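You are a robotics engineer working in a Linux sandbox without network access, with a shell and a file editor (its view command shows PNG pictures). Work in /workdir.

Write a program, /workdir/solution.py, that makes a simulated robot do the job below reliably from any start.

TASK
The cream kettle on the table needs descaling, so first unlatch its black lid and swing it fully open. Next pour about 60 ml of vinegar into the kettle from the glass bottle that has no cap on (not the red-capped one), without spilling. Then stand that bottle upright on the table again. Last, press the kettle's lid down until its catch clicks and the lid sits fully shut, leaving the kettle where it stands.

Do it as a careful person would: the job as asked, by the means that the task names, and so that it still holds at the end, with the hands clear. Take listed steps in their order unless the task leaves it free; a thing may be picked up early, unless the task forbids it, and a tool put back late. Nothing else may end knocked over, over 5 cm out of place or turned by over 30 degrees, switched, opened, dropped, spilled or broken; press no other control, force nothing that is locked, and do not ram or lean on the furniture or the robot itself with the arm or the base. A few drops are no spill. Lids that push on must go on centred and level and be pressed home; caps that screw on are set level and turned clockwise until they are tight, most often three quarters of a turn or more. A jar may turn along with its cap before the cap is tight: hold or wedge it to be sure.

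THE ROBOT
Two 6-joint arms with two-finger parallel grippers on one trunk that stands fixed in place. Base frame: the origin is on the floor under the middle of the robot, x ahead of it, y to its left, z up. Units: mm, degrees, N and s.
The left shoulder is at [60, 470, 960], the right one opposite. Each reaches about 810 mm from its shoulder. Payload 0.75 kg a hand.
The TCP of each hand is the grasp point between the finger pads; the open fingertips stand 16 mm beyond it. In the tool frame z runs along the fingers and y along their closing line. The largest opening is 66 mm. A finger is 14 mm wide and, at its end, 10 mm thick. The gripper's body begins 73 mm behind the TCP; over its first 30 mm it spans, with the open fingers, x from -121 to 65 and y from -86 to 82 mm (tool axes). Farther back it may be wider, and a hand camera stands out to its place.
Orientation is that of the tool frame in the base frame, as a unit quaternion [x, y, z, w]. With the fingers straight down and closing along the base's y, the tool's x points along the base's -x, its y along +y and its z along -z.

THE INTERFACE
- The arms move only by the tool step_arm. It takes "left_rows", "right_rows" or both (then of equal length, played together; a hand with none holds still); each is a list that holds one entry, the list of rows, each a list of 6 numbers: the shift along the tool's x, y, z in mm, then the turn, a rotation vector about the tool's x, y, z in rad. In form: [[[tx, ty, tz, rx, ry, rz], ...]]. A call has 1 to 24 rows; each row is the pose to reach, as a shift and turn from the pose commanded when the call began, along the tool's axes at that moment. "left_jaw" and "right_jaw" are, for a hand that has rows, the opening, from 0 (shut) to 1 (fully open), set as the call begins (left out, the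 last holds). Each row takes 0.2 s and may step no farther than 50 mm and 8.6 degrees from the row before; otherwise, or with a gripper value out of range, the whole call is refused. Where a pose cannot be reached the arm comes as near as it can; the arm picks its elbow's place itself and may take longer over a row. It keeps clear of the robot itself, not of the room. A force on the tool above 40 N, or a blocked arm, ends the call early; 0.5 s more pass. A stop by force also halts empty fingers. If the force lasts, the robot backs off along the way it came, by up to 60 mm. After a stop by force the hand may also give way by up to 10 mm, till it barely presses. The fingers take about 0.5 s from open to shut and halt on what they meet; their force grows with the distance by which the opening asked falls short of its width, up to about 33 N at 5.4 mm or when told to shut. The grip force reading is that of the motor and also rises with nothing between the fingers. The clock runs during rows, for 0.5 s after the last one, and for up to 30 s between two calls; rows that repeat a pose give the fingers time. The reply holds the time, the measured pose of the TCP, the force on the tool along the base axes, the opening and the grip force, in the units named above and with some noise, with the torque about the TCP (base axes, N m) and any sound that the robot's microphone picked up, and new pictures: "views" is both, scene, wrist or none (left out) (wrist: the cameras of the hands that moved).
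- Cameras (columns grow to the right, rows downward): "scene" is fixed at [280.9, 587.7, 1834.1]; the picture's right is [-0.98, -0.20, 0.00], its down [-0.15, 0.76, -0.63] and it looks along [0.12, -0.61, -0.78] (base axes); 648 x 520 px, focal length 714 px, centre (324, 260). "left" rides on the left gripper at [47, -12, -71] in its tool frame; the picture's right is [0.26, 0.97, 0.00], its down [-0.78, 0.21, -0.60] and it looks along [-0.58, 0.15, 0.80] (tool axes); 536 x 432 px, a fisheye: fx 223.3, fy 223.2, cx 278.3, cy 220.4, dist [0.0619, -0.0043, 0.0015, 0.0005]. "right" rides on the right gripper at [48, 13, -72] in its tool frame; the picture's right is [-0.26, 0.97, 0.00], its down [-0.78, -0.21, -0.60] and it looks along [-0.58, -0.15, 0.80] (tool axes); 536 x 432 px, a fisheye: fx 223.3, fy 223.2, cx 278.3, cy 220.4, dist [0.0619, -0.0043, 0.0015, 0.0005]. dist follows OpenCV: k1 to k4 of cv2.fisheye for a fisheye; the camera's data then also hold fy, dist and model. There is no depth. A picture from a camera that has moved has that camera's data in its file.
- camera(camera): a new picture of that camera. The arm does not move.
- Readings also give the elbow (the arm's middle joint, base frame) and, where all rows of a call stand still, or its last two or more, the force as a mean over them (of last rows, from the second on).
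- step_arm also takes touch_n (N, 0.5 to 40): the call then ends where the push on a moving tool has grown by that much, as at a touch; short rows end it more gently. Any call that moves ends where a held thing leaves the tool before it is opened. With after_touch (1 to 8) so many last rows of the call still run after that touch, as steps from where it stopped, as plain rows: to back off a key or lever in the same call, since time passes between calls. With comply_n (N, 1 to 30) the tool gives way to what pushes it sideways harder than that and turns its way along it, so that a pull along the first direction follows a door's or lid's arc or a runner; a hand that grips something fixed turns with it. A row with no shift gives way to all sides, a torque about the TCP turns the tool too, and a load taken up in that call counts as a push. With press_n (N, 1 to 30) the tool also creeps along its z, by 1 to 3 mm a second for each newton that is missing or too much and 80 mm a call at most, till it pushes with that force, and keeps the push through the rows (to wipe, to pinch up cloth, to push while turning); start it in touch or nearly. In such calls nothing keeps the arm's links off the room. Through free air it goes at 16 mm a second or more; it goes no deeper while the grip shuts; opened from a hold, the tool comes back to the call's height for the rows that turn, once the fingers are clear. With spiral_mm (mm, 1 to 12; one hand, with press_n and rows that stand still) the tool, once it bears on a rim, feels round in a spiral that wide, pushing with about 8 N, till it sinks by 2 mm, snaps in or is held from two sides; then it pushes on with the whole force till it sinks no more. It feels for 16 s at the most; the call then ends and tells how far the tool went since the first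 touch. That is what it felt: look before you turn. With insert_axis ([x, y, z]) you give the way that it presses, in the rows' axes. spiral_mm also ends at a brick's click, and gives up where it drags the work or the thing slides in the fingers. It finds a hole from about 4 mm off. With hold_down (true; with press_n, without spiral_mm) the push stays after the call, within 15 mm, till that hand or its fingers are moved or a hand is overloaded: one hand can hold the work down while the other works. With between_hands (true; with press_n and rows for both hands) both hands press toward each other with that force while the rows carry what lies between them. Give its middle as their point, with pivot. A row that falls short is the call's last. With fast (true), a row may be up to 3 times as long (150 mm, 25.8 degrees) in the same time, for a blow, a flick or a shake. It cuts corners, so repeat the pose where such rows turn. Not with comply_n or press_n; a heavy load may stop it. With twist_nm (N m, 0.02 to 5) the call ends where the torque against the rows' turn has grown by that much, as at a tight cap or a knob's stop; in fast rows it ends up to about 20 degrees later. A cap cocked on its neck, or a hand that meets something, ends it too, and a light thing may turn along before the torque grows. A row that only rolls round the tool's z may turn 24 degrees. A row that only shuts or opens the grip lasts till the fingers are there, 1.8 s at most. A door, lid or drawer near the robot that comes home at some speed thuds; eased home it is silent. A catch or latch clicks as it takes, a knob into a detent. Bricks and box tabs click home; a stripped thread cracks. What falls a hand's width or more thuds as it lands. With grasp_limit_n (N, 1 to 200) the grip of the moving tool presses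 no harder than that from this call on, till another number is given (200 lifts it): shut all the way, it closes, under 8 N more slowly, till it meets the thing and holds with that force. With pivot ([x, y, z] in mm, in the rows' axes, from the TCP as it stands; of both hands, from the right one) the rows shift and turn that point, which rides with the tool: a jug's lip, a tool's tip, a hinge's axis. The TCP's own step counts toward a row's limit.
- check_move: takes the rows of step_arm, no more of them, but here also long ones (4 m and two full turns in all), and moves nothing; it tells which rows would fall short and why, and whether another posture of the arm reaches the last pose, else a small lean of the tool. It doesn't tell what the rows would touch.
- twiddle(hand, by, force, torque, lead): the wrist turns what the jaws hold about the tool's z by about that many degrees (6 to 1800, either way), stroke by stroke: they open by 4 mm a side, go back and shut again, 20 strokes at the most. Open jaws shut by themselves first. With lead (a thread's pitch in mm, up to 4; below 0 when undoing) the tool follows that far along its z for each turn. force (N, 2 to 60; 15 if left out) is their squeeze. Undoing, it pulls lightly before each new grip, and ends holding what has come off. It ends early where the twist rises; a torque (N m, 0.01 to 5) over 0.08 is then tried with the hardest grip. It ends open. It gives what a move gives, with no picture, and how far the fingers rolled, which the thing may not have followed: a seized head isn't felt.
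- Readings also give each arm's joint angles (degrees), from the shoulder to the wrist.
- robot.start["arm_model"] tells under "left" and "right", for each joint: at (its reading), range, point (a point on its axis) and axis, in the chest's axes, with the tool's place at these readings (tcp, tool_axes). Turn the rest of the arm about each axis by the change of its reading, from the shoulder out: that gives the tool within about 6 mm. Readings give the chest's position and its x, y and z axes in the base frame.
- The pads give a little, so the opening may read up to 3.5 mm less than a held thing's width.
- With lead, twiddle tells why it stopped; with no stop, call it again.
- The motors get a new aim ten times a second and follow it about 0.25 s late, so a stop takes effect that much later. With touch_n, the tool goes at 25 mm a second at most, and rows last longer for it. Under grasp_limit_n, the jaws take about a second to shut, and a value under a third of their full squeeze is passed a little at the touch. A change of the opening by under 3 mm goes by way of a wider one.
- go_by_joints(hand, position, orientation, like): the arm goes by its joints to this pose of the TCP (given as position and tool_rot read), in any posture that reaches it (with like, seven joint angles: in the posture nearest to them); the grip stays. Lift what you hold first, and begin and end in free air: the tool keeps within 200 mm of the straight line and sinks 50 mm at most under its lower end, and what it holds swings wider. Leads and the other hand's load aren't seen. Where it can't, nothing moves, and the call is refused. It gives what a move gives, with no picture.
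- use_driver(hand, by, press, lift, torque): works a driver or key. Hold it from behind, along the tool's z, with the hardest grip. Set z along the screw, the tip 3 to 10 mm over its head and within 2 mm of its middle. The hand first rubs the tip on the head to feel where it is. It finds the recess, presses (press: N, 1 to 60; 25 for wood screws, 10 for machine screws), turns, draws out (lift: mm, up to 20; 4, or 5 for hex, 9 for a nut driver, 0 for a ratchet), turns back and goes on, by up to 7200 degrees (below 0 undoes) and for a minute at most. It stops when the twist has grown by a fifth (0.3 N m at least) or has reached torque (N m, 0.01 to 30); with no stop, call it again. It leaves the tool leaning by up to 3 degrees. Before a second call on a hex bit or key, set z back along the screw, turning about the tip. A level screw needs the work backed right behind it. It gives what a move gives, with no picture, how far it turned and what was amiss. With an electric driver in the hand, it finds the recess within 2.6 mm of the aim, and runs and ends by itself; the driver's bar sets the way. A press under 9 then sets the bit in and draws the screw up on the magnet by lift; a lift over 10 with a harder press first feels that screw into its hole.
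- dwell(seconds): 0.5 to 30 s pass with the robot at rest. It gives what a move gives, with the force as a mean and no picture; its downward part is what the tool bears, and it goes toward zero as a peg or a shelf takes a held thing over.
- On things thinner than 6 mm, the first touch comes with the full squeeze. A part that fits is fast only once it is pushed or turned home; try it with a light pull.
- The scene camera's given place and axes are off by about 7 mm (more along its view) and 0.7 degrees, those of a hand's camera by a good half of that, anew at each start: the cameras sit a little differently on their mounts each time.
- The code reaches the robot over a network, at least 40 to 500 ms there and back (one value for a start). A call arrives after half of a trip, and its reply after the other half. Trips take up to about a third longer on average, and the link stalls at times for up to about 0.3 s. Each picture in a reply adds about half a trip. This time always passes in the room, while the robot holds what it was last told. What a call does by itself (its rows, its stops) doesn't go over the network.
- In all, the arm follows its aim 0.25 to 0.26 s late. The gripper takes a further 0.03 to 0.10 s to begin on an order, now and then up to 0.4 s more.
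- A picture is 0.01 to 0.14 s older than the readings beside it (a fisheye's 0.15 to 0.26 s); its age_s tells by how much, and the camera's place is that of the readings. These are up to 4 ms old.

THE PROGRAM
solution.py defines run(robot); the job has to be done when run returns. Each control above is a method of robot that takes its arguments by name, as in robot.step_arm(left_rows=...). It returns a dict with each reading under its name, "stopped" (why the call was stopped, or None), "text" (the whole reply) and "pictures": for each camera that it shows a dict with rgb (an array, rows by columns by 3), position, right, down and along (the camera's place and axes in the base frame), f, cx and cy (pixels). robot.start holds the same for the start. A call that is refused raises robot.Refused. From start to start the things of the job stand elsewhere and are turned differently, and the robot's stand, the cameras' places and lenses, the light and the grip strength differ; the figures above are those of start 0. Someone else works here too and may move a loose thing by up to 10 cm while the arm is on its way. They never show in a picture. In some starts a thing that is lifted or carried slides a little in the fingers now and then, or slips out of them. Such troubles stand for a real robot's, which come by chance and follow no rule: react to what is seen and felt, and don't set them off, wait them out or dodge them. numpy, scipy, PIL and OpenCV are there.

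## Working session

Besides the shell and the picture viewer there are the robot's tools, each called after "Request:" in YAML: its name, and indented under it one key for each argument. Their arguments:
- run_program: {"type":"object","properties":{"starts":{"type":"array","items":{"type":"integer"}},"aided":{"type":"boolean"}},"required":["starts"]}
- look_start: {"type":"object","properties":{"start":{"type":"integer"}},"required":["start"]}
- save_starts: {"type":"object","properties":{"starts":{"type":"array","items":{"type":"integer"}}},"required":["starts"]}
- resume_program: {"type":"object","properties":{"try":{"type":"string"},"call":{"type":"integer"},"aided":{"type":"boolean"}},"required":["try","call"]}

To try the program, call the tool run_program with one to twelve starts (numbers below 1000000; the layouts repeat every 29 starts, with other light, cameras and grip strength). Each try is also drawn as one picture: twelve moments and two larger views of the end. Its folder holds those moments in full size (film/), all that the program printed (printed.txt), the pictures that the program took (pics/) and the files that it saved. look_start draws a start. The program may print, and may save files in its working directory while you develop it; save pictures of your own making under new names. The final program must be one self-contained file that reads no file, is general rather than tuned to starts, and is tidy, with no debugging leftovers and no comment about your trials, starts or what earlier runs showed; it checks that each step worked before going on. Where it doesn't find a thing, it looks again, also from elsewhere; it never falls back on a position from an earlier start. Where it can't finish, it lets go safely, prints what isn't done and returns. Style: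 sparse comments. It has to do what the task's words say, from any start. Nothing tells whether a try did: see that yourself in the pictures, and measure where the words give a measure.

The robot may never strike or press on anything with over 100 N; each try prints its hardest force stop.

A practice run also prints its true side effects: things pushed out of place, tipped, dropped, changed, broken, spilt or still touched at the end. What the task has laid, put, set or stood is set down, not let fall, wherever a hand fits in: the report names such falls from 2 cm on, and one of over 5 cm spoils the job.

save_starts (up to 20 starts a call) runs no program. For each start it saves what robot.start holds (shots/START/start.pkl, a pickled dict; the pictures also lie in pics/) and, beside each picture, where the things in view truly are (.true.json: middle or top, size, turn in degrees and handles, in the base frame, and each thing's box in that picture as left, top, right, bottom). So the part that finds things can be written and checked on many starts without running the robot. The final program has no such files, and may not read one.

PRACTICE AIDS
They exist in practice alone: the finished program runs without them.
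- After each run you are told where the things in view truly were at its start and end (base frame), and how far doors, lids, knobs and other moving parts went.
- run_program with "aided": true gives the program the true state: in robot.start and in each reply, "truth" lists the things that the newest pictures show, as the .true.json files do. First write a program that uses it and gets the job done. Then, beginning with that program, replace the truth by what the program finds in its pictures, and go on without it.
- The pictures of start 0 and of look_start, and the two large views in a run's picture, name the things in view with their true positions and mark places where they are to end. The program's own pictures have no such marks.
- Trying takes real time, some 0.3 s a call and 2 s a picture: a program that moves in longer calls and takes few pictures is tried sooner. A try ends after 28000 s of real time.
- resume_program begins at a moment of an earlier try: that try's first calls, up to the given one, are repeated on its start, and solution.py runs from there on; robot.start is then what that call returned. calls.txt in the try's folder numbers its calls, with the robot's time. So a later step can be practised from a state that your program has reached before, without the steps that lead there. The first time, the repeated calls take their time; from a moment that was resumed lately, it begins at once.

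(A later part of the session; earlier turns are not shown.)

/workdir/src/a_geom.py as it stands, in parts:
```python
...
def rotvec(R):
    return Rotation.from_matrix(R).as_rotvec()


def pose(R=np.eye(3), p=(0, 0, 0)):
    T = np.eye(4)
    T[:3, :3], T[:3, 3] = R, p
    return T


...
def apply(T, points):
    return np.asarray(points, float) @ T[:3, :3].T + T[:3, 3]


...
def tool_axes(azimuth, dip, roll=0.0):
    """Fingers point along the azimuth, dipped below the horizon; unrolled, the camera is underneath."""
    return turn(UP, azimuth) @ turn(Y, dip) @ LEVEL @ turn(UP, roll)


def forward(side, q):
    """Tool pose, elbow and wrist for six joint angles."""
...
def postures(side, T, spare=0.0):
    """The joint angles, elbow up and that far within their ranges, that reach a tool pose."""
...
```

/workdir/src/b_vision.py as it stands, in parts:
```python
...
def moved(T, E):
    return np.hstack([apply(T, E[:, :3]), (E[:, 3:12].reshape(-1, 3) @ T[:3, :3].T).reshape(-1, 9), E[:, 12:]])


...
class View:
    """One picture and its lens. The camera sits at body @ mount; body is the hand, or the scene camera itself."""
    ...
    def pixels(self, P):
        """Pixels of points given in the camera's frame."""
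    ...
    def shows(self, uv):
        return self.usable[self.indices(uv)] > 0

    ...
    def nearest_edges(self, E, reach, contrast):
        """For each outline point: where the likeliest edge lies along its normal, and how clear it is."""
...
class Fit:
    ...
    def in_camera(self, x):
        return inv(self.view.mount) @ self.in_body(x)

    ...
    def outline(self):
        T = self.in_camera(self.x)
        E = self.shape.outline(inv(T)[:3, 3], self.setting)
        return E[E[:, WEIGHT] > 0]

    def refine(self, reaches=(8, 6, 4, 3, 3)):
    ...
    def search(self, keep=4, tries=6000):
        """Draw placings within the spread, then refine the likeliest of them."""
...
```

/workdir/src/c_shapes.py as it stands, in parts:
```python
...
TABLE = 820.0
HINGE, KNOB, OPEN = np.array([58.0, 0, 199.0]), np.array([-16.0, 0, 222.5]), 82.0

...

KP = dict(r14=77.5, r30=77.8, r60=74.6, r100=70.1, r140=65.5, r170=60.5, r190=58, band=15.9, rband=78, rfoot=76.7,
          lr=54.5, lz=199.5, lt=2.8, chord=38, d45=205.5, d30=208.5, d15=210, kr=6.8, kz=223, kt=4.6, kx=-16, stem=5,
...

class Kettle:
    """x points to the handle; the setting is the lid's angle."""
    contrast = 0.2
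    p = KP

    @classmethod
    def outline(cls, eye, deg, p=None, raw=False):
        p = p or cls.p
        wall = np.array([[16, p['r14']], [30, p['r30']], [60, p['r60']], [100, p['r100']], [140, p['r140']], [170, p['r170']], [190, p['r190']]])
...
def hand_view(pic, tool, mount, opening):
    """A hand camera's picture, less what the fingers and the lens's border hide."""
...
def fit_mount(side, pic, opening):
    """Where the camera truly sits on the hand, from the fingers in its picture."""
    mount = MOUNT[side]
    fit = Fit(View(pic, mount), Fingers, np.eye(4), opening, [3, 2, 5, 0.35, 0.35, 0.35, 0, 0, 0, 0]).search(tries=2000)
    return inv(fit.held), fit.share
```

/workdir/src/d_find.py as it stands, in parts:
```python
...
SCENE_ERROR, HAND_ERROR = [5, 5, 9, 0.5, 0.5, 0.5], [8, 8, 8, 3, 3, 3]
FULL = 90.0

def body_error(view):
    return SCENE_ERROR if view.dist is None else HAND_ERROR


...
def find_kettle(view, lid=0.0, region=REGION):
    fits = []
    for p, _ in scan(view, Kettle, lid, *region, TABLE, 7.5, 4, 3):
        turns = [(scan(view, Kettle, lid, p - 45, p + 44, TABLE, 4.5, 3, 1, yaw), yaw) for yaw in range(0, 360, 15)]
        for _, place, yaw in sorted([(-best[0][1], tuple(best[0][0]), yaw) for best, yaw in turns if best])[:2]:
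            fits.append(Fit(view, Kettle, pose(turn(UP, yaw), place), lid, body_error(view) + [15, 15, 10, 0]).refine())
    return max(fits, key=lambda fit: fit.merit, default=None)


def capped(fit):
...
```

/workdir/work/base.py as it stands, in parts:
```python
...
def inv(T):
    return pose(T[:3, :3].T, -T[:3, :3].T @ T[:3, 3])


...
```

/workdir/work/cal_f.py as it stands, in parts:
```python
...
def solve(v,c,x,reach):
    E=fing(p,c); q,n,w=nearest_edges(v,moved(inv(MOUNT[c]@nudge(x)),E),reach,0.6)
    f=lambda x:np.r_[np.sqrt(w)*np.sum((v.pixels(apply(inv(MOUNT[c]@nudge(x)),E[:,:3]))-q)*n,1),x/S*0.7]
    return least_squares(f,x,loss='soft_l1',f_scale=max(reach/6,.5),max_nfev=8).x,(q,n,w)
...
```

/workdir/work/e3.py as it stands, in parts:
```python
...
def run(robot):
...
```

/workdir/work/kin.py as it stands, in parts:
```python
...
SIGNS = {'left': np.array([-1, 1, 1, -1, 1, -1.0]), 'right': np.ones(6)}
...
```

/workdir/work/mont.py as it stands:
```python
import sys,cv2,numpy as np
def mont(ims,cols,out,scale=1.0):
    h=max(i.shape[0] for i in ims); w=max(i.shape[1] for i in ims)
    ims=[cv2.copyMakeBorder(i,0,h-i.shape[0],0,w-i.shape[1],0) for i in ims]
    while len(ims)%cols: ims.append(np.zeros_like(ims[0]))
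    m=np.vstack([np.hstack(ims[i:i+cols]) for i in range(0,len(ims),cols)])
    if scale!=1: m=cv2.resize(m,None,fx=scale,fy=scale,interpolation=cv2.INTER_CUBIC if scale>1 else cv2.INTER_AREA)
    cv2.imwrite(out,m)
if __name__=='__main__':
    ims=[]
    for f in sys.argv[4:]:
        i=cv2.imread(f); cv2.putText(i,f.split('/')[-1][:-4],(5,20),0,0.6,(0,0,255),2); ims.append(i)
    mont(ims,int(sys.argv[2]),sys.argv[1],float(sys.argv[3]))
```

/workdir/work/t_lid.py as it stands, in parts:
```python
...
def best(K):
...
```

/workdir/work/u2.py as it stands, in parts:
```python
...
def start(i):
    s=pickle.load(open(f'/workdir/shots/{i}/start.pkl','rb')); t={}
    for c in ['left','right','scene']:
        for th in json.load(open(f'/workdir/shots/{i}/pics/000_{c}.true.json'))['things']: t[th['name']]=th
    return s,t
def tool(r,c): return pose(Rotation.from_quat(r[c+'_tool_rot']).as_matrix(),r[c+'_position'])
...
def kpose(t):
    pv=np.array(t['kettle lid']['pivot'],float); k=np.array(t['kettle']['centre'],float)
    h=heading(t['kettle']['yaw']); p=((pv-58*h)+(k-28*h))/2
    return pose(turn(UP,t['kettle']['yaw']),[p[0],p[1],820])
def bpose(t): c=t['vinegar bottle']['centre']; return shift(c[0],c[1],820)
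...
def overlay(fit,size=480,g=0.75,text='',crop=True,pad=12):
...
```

View /workdir/work/k0.png

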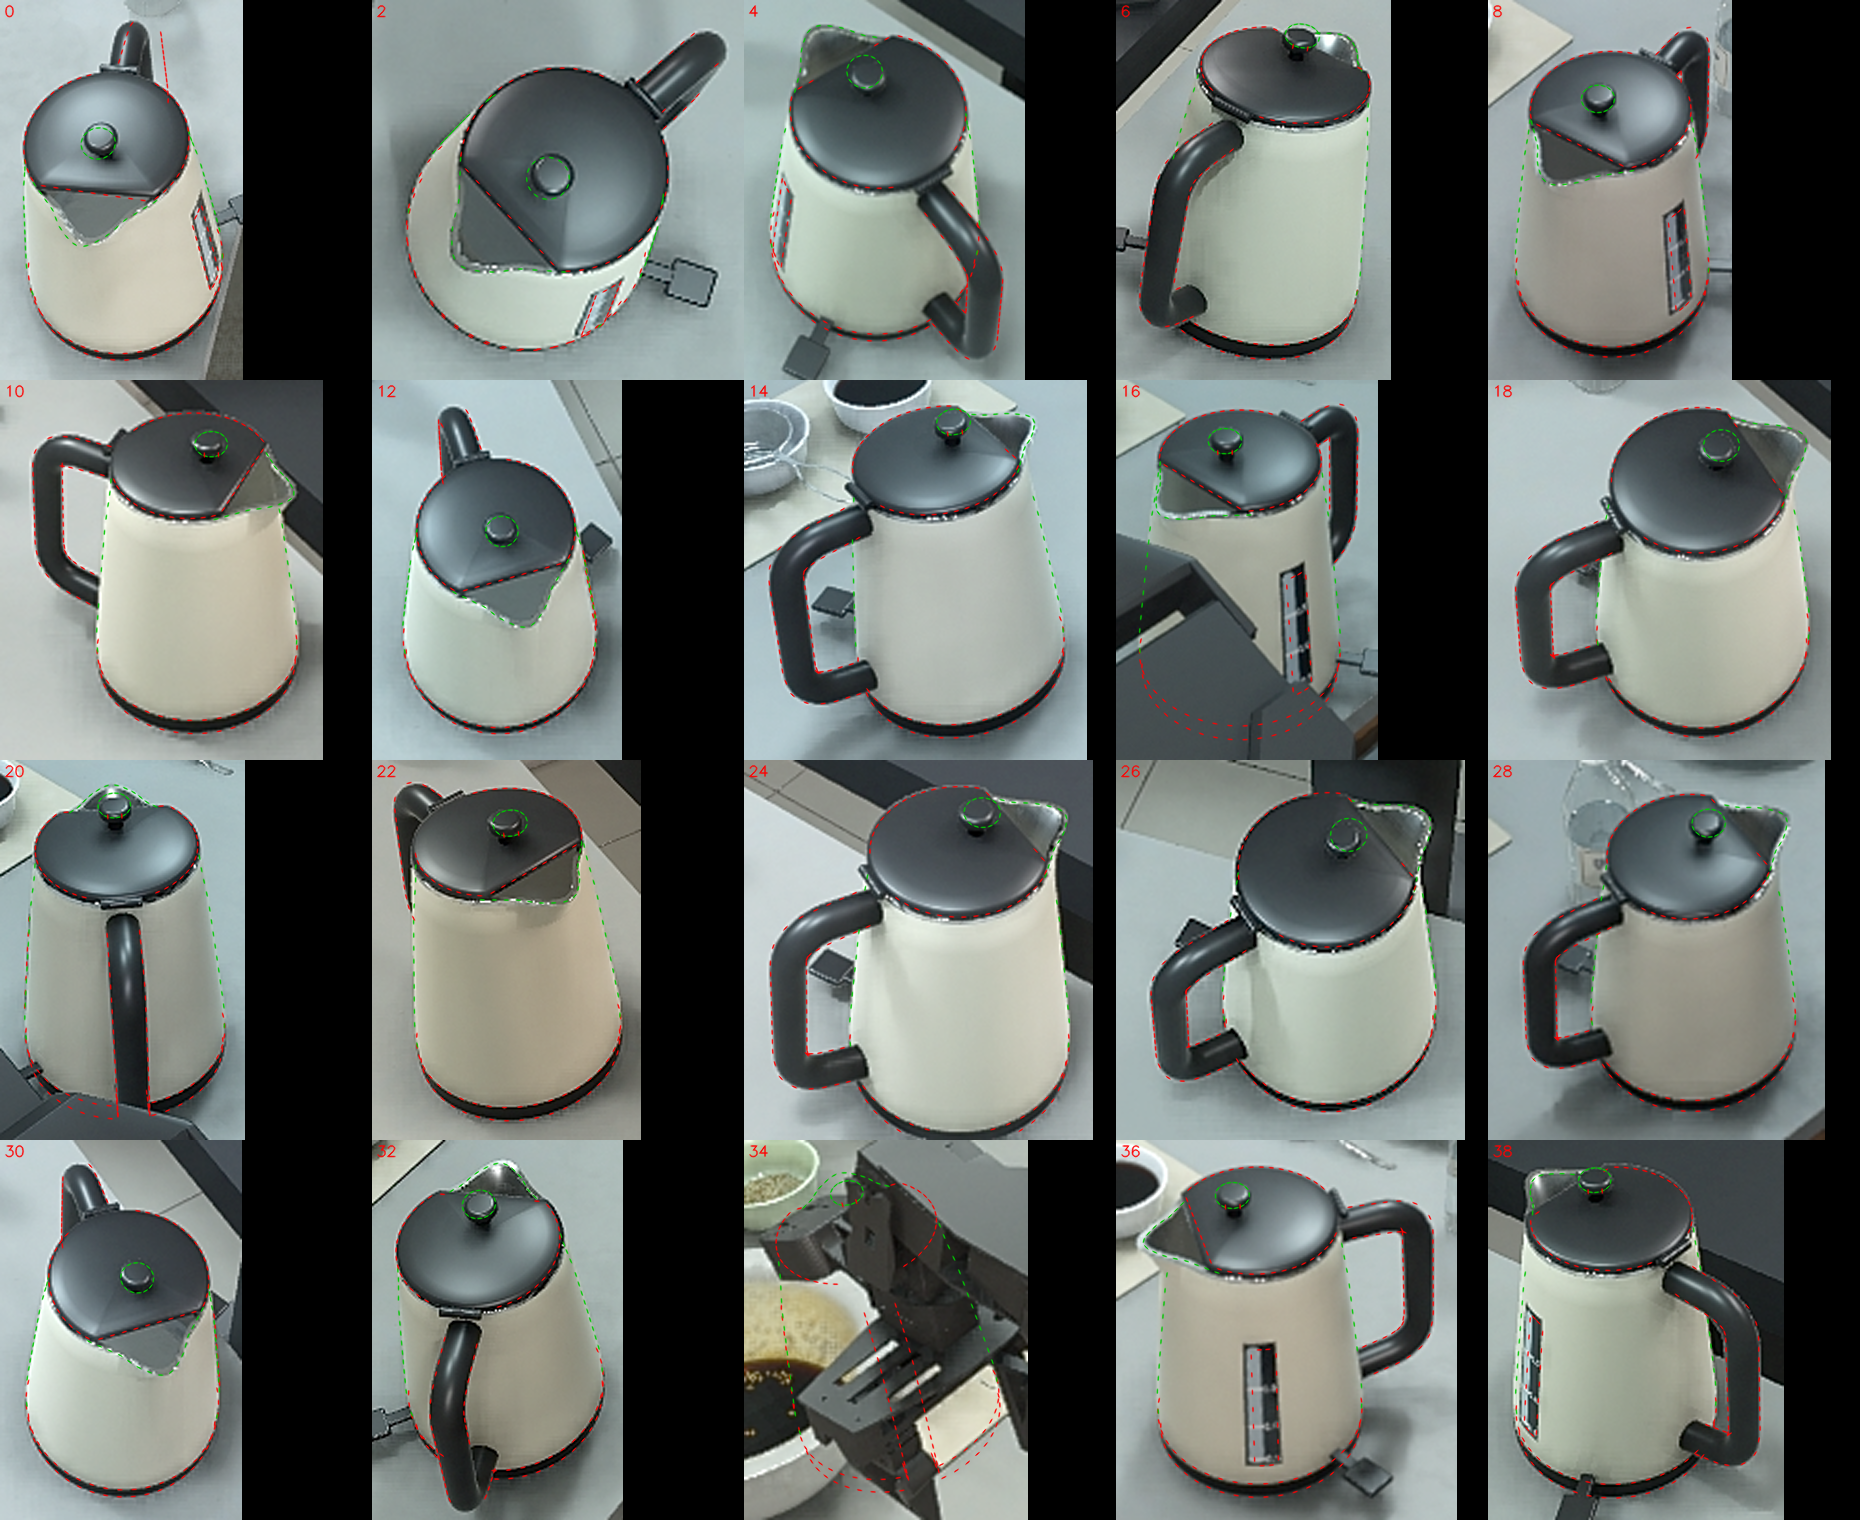

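View /workdir/work/b0.png

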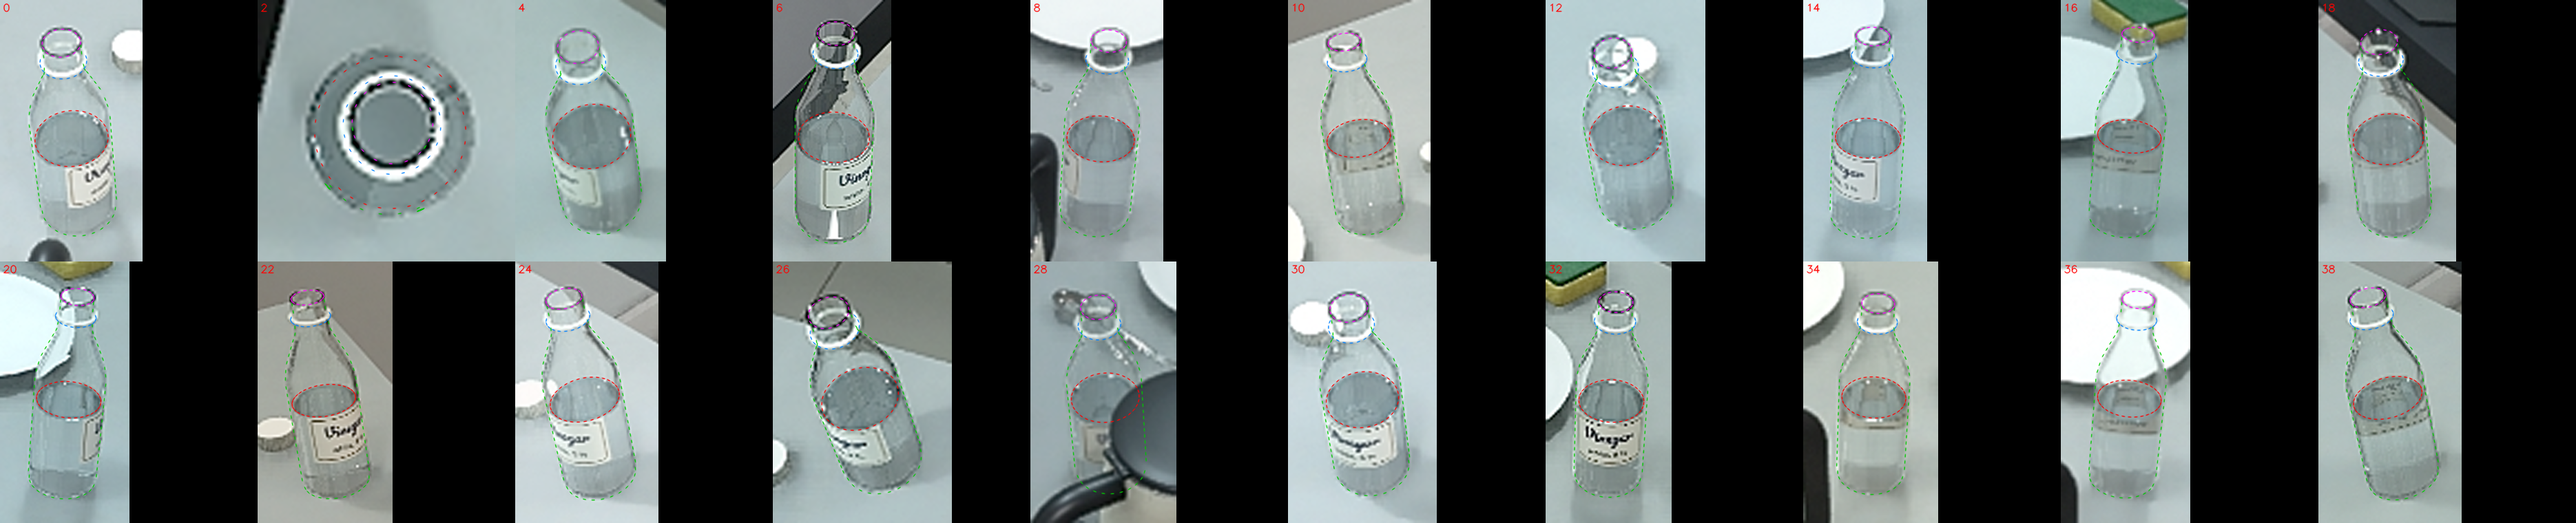

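```bash
cd /workdir/work && cat > bundle.py <<'E'
exec(open('/workdir/work/u2.py').read())
def scene_fits(shape,ids):
    out=[]
    for i in ids:
        s,t=start(i); v=View(s['pictures']['scene'])
        f=(Fit(v,Kettle,kpose(t),0,SCENE_ERROR+[.5,.5,.4,0]) if shape is Kettle else Fit(v,Bottle,bpose(t),83.3,SCENE_ERROR+[.5,.5,0,.3])).search(); v.maps={}
        f.name=f's{i}'; out.append(f)
    return out
def run_fits(shape,run,i,maxn=99,level=83.3,sides=('left','right')):
    s,t=start(i); M={c:fit_mount(c,s['pictures'][c],66)[0] for c in ('left','right')}; last=dict(s); out=[]
    for n,(side,tag,cmd,r) in enumerate(pickle.load(open(f'/workdir/runs/{run}/log.pkl','rb'))):
        last.update(r)
        if side not in r.get('pictures',{}) or side not in sides or len(out)>=maxn: continue
        tr={th['name']:th for th in r['truth']}
        v=hand_view(r['pictures'][side],tool(last,side),M[side],last[side+'_opening'])
        if shape is Kettle and 'kettle' in tr and 'kettle lid' in tr: f=Fit(v,Kettle,kpose(tr),max(0,tr['kettle lid']['now']),HAND_ERROR+[0,0,0,0])
        elif shape is Bottle and 'vinegar bottle' in tr and tr['vinegar bottle']['foot_top_z'][0]<821: f=Fit(v,Bottle,bpose(tr),level,HAND_ERROR+[0,0,0,.3])
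        else: continue
        f=f.search(); v.maps={}; f.name=f'{run[:3]}{side[0]}{n+1}'; f.q=np.delete(last[side+'_joint angles'],2)*SIGNS[side]; f.side=side; out.append(f)
    return out
def bundle(shape,fits,fixed=(),reaches=(6,5,4,3,3,3)):
    p=shape.p; keys=[k for k in p if k not in fixed]; p0=dict(p)
    for reach in reaches:
        H=np.eye(len(keys))*1.0; g=np.array([p[k]-p0[k] for k in keys])*1.0
        for f in fits:
            f.refine((reach,)); v=f.view; T=f.in_camera(f.x); eye=inv(T)[:3,3]; E=shape.outline(eye,f.setting); ok=E[:,WEIGHT]>0; E=E[ok]
            q,n,c=v.nearest_edges(moved(T,E),reach,shape.contrast); w=c*E[:,WEIGHT]*v.shows(q)*(3 if v.dist is not None else 1)
            res=lambda P,x: np.r_[np.sum((v.pixels(apply(f.in_camera(x),P+(x[9]-f.x[9])*E[:,9:12]))-q)*n,1),x/f.spread*1.5]
            r=res(E[:,:3],f.x); W=np.r_[w/(1+(r[:-10]/(reach/4))**2),np.ones(10)]
            Jp=np.column_stack([(res(shape.outline(eye,f.setting,{**p,k:p[k]+.05},True)[ok,:3],f.x)-r)/.05 for k in keys]); Jx=np.column_stack([(res(E[:,:3],f.x+d*.0001)-r)/.0001 for d in np.eye(10)])
            Jp=np.clip(np.nan_to_num(Jp),-8,8); WJx=Jx*W[:,None]; Hi=np.linalg.inv(Jx.T@WJx); C=Jp.T@WJx
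            H+=Jp.T@(Jp*W[:,None])-C@Hi@C.T; g+=Jp.T@(W*r)-C@Hi@(WJx.T@r)
        for k,s in zip(keys,np.linalg.solve(H,g)): p[k]-=np.clip(s*1.3,-3,3)
        print(reach,np.mean([f.share for f in fits]).round(3),flush=True)
    print(', '.join(f'{k}={v:.1f}' for k,v in p.items()))
E
cat > /tmp/a.py <<'E'
exec(open('/workdir/work/bundle.py').read())
KP.update(gaz=-104,ga=10,g0=33,g1=140,kx=-15.5,lz=198.5)
hand=run_fits(Kettle,'003_start0',0)+run_fits(Kettle,'004_start0',0,9)+run_fits(Kettle,'005_start9',9,9)
fits=scene_fits(Kettle,[i for i in range(30) if i not in (16,23,27)])+[f for f in hand if f.share>.25]
bundle(Kettle,fits,('br','bx','bz','lt'))
for f in hand: print(f.name,f.x[:6].round(1),round(f.share,2),round(f.merit,2),round(f.support))
mont([overlay(f,380,text=f.name) for f in hand],6,'/workdir/work/v.png')
E
cat > /tmp/b.py <<'E'
exec(open('/workdir/work/bundle.py').read())
hand=run_fits(Bottle,'003_start0',0,sides=('right',))
fits=scene_fits(Bottle,[i for i in range(40) if i not in (2,28)])+hand
bundle(Bottle,fits,('z1',),(3,3,3,2,2,2))
for f in hand: print(f.name,f.x[:6].round(1),round(f.share,2),round(f.merit,2),round(f.support))
print(np.mean([f.setting for f in fits]))
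mont([overlay(f,800,text=f.name) for f in hand],6,'/workdir/work/v2.png')
E
export OMP_NUM_THREADS=1; python /tmp/a.py > /tmp/o0 2>&1 & python /tmp/b.py >/tmp/o1 2>&1; wait; cat /tmp/o0 /tmp/o1
```

```text
6 0.525
5 0.568
4 0.585
3 0.593
3 0.595
3 0.596
r14=78.1, r30=77.8, r60=74.5, r100=70.1, r140=65.9, r170=61.7, r190=58.6, band=15.5, rband=78.4, rfoot=77.4, lr=56.2, lz=196.5, lt=2.8, chord=39.9, d45=206.3, d30=207.6, d15=208.8, kr=7.2, kz=220.1, kt=4.5, kx=-13.8, stem=5.2, ht=11.1, hz0=179.4, hz1=177.4, hx1=100.3, hx2=120.5, hz2=160.1, hx3=126.0, hz3=77.4, hx4=107.1, hz4=44.6, hz5=37.1, ga=12.2, gaz=-102.4, g0=33.3, g1=143.2, br=3.5, bx=58.0, bz=199.0, sx=80.1, s15=70.0, s30=59.9, s45=56.4, rim=58.9, rz=189.8, sz=194.1
003l2 [-0.7 -4.9  2.2  1.1 -0.9 -2. ] 0.47 0.42 54
003l4 [-0.2 -5.   2.5  1.4 -1.4 -1.8] 0.49 0.41 51
003l6 [ 0.1 -6.  -0.5  1.  -1.1 -2.7] 0.57 0.54 78
003l8 [ 2.5 -6.7 -2.9  0.5 -1.5 -2.6] 0.55 0.52 71
003r11 [-0.8 -3.  -0.4  0.2  0.5  0.8] 0.67 0.54 71
003r13 [-1.5 -1.5  1.1 -0.4  0.6  0.7] 0.7 0.54 54
003r15 [-1.2 -0.6 -0.5 -0.8  0.9  1. ] 0.72 0.52 50
003r17 [-1.1 -2.6  0.5 -1.3  0.7  0.7] 0.75 0.48 38
003r19 [-0.9  0.8 -2.  -0.5  0.1  1.2] 0.7 0.41 31
004l4 [-4.  -1.8 -0.2  0.  -1.1 -2.5] 0.53 0.47 61
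004l7 [-3.4 -1.1  0.5  0.1 -1.  -2.5] 0.49 0.42 51
004l10 [-3.2 -1.   1.   0.5 -0.9 -2.1] 0.53 0.43 45
004l14 [-3.  -1.7  0.9 -0.1 -0.9 -2.4] 0.45 0.33 32
004l16 [-2.9 -1.8  1.  -0.1 -1.  -2.4] 0.46 0.36 37
004l18 [-3.  -1.7  1.6  0.4 -0.8 -2.6] 0.44 0.35 35
004l20 [-3.3 -1.1  1.9  1.3 -0.8 -2. ] 0.43 0.35 38
004l22 [-2.5 -3.8  2.1  0.4 -1.  -2. ] 0.42 0.38 47
004l24 [-3.3 -2.9  2.8  0.6 -0.7 -1.8] 0.42 0.38 46
005l2 [12.1  2.7  3.1  1.8  2.6  0.7] 0.57 0.55 64
005l8 [ 9.2 -2.3  2.3  2.2  1.3 -0.6] 0.45 0.29 24
005l11 [ 4.5 -0.5  1.3  2.7  2.7 -1.3] 0.38 0.3 28
005l19 [12.4  1.   1.2  2.1  2.5  0.2] 0.5 0.4 35
005l22 [12.4  1.2  2.   2.1  2.4 -0. ] 0.49 0.44 45
005l30 [11.9  0.3  0.9  2.3  2.2  0.3] 0.49 0.38 33
005l33 [11.6  0.2  1.2  2.2  2.4 -0.1] 0.51 0.44 43
005l41 [ 4.  -5.5 -4.9  1.1 -2.2 -0.7] 0.38 0.25 24
005l44 [ 5.1 -5.3 -5.   1.9 -2.3 -0.3] 0.42 0.28 30
3 0.585
3 0.664
3 0.687
2 0.697
2 0.699
2 0.698
r=28.2, z1=105.0, r120=24.3, r135=18.6, r150=13.5, r160=13.2, lip=13.1, lipz=184.4, ring=15.4, ringz=168.2, disc=26.9, foot=27.3, footz=2.7
003r11 [-0.3 -0.8  0.9 -0.5 -0.1  0.9] 0.55 0.55 60
003r13 [-1.3  0.8  0.4 -0.9  0.7  1. ] 0.52 0.52 58
003r15 [-1.   3.   0.3 -1.1  1.5  0.9] 0.49 0.49 38
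003r17 [ 2.6  3.7  2.4 -1.1 -0.1  1.6] 0.47 0.47 38
003r19 [-1.3  3.8 -0.4 -0.6  0.7  2. ] 0.47 0.45 34
83.29284601544427
```

View /workdir/work/v.png

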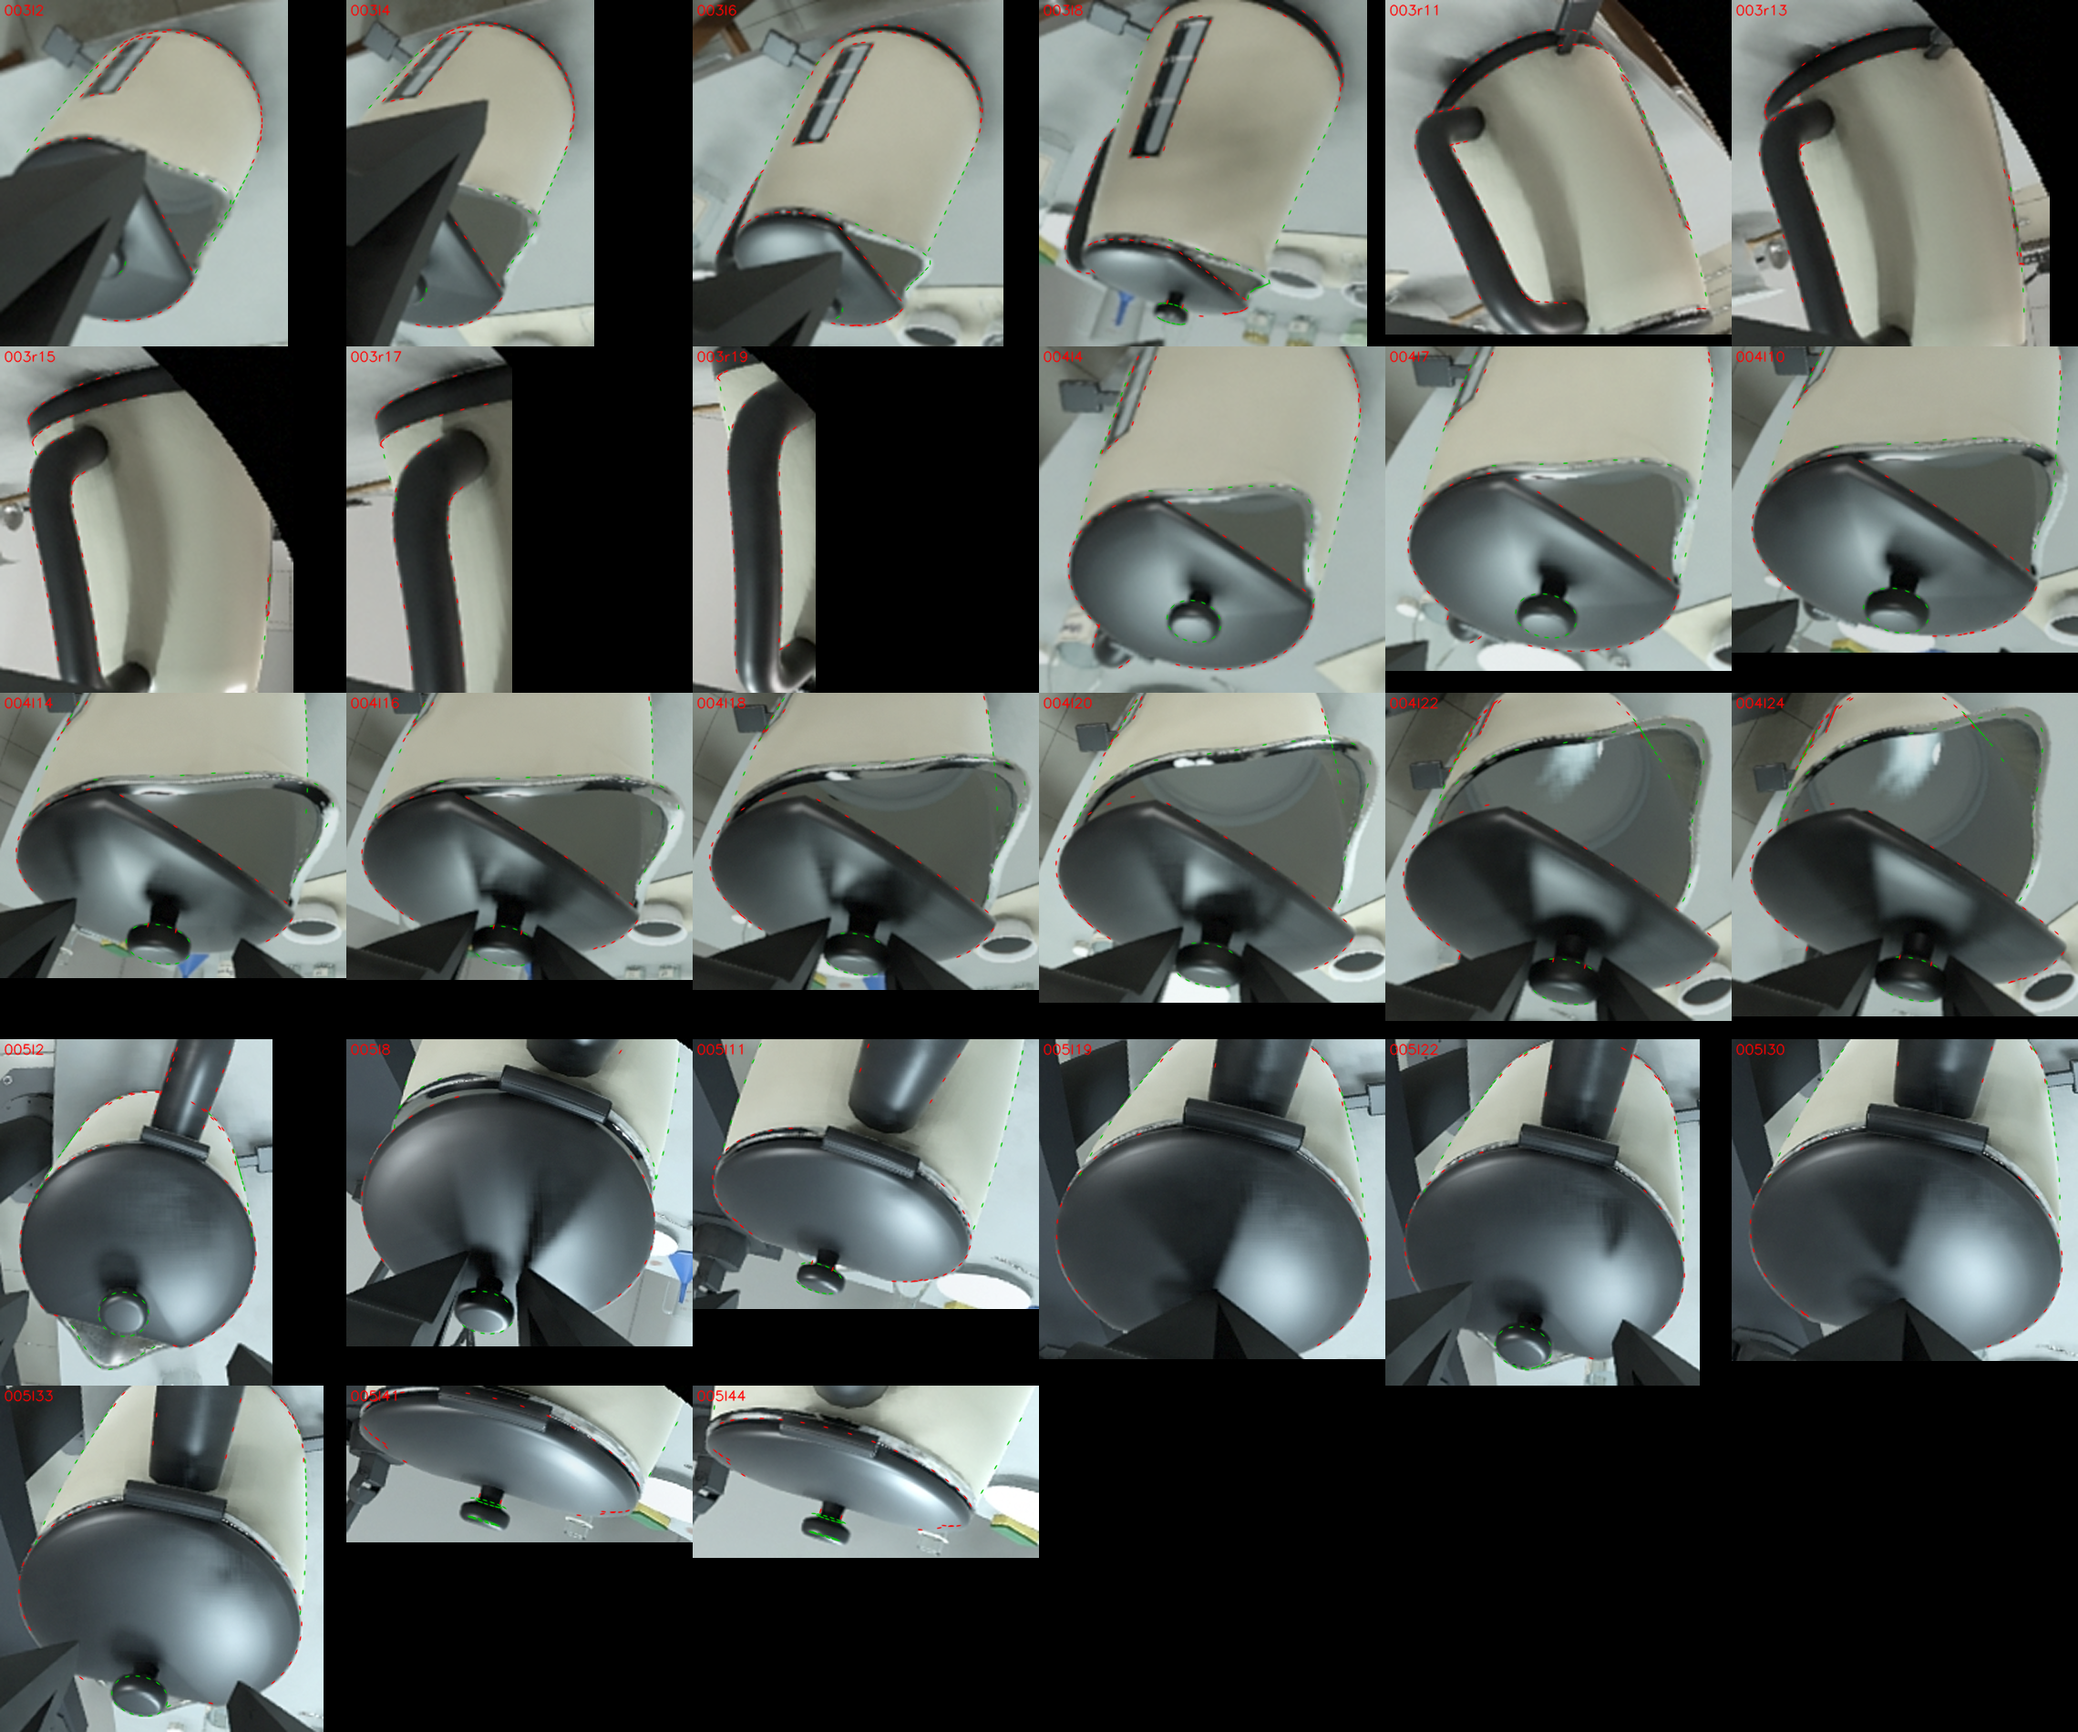

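View /workdir/work/v2.png

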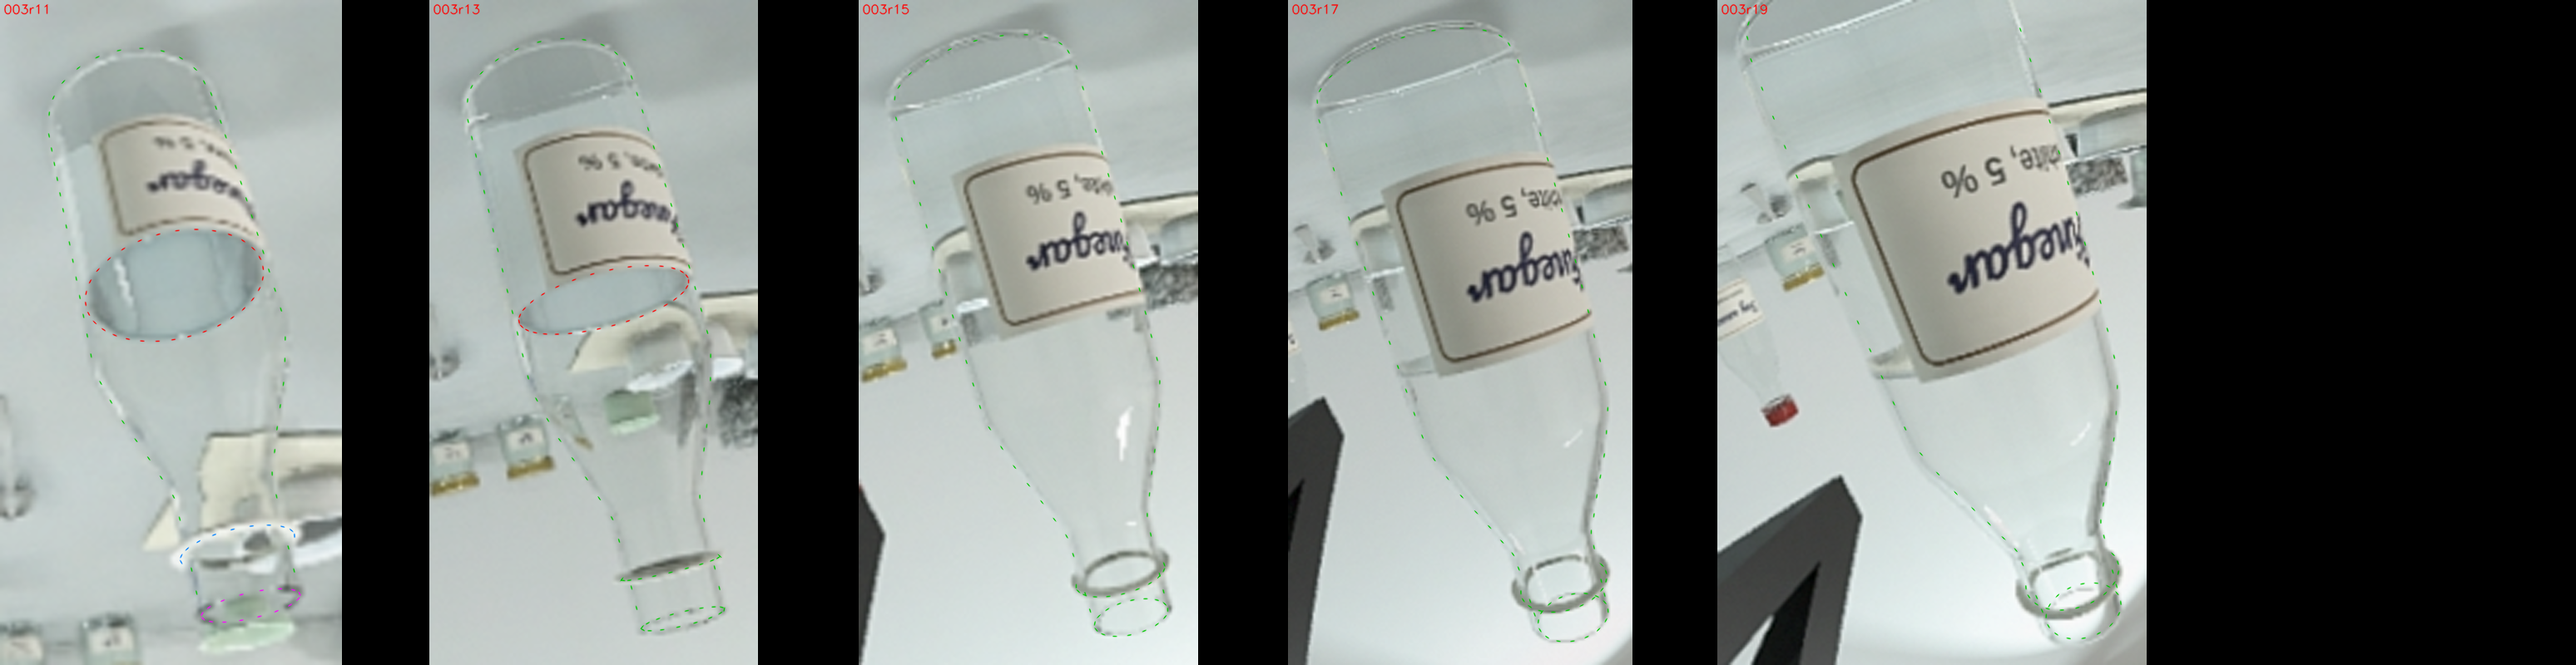

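```bash
cd /workdir && python - <<'E'
import re
s=open('src/c_shapes.py').read()
a=s.index('KP = dict'); b=s.index('class Kettle')
s=s[:a]+'''KP = dict(r14=78.1, r30=77.8, r60=74.5, r100=70.1, r140=65.9, r170=61.7, r190=58.6, band=15.5, rband=78.4, rfoot=77.4, lr=56.2, lz=196.5, lt=2.8, chord=39.9, d45=204.5, d30=207.6, d15=208.8, kr=7.2, kz=220.1, kt=4.5, kx=-13.8, stem=5.2, ht=11.1, hz0=179.4, hz1=177.4, hx1=100.3, hx2=120.5, hz2=160.1, hx3=126.0, hz3=77.4, hx4=107.1, hz4=44.6, hz5=37.1, ga=12.2, gaz=-102.4, g0=33.3, g1=143.2, sx=80.1, s15=70.0, s30=59.9, s45=57.4, rim=58.9, rz=189.8, sz=194.1)
BP = dict(r=28.2, z1=103.6, r120=23.9, r135=18.2, r150=13.4, r160=13.2, lip=13.1, lipz=183, ring=15.4, ringz=166.8, disc=26.9, foot=27.3, footz=1.3)


'''+s[b:]
s=s.replace("np.array([-16.0, 0, 222.5])","np.array([-14.5, 0, 220.5])")
open('src/c_shapes.py','w').write(s)
s=open('src/d_find.py').read()
s=s.replace('FULL = 90.0','FULL = 82.0').replace("""    return max(fits, key=lambda fit: fit.merit, default=None)

""","""    best = max(fits, key=lambda fit: fit.merit, default=None)
    return best and Fit(view, Kettle, best.place, lid, body_error(view) + [4, 4, 6, 0]).search()

""")
open('src/d_find.py','w').write(s)
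E
cat > work/e4.py <<'E'
import pickle, time
def run(robot):
    np.set_printoptions(suppress=True, linewidth=200)
    for side in ('left', 'right'):
        k = 1 if side == 'right' else -1
        st = dict(cmd=pose(Rotation.from_quat(robot.start[side + '_tool_rot']).as_matrix(), robot.start[side + '_position']))
        st['cmd'] = pose(tool_axes(0, 90), [300, -470 * k, 1160]) if 0 else st['cmd']
        st['q'] = postures(side, st['cmd'])[0]
        def go(q, n=1):
            path = [forward(side, st['q'] + (q - st['q']) * s)[0] for s in np.arange(1, n + 1) / n]
            rows = [[float(v) for v in (*(inv(st['cmd']) @ T)[:3, 3], *rotvec((inv(st['cmd']) @ T)[:3, :3]))] for T in path]
            t0 = time.time()
            r = robot.step_arm(**{side + '_rows': [rows]})
            st.update(cmd=path[-1], q=q)
            at = pose(Rotation.from_quat(r[side + '_tool_rot']).as_matrix(), r[side + '_position'])
            qr = min(postures(side, at), key=lambda o: np.abs(o - q).sum())
            print(side, n, r['clock'], round(time.time() - t0, 2), q.round(1), 'err', (qr - q).round(2), r[side + '_wrist_force'], r['stopped'])
        for q in (np.array([20 * k, -15, 90, 20, 70, 10.]), np.array([45 * k, 15, 45, -40, 60, 30.]), np.array([30 * k, -35, 110, 60, -30, -30.])):
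            go(q, 24)
            for d in (4, 0, 0, -4, 0, 0):
                go(q + d, 4)
            for d in (0.3, 0.6, 0.9, 0.6, 0.3, 0, -0.3, -0.6, -0.9, -1.2, -1.5):
                go(q + d, 1)
            print()
        go(np.array([0, -19, 90, 0, 108, 0.]), 24)
E
cat src/a_geom.py work/e4.py > solution.py
```

```text
(no output)
```

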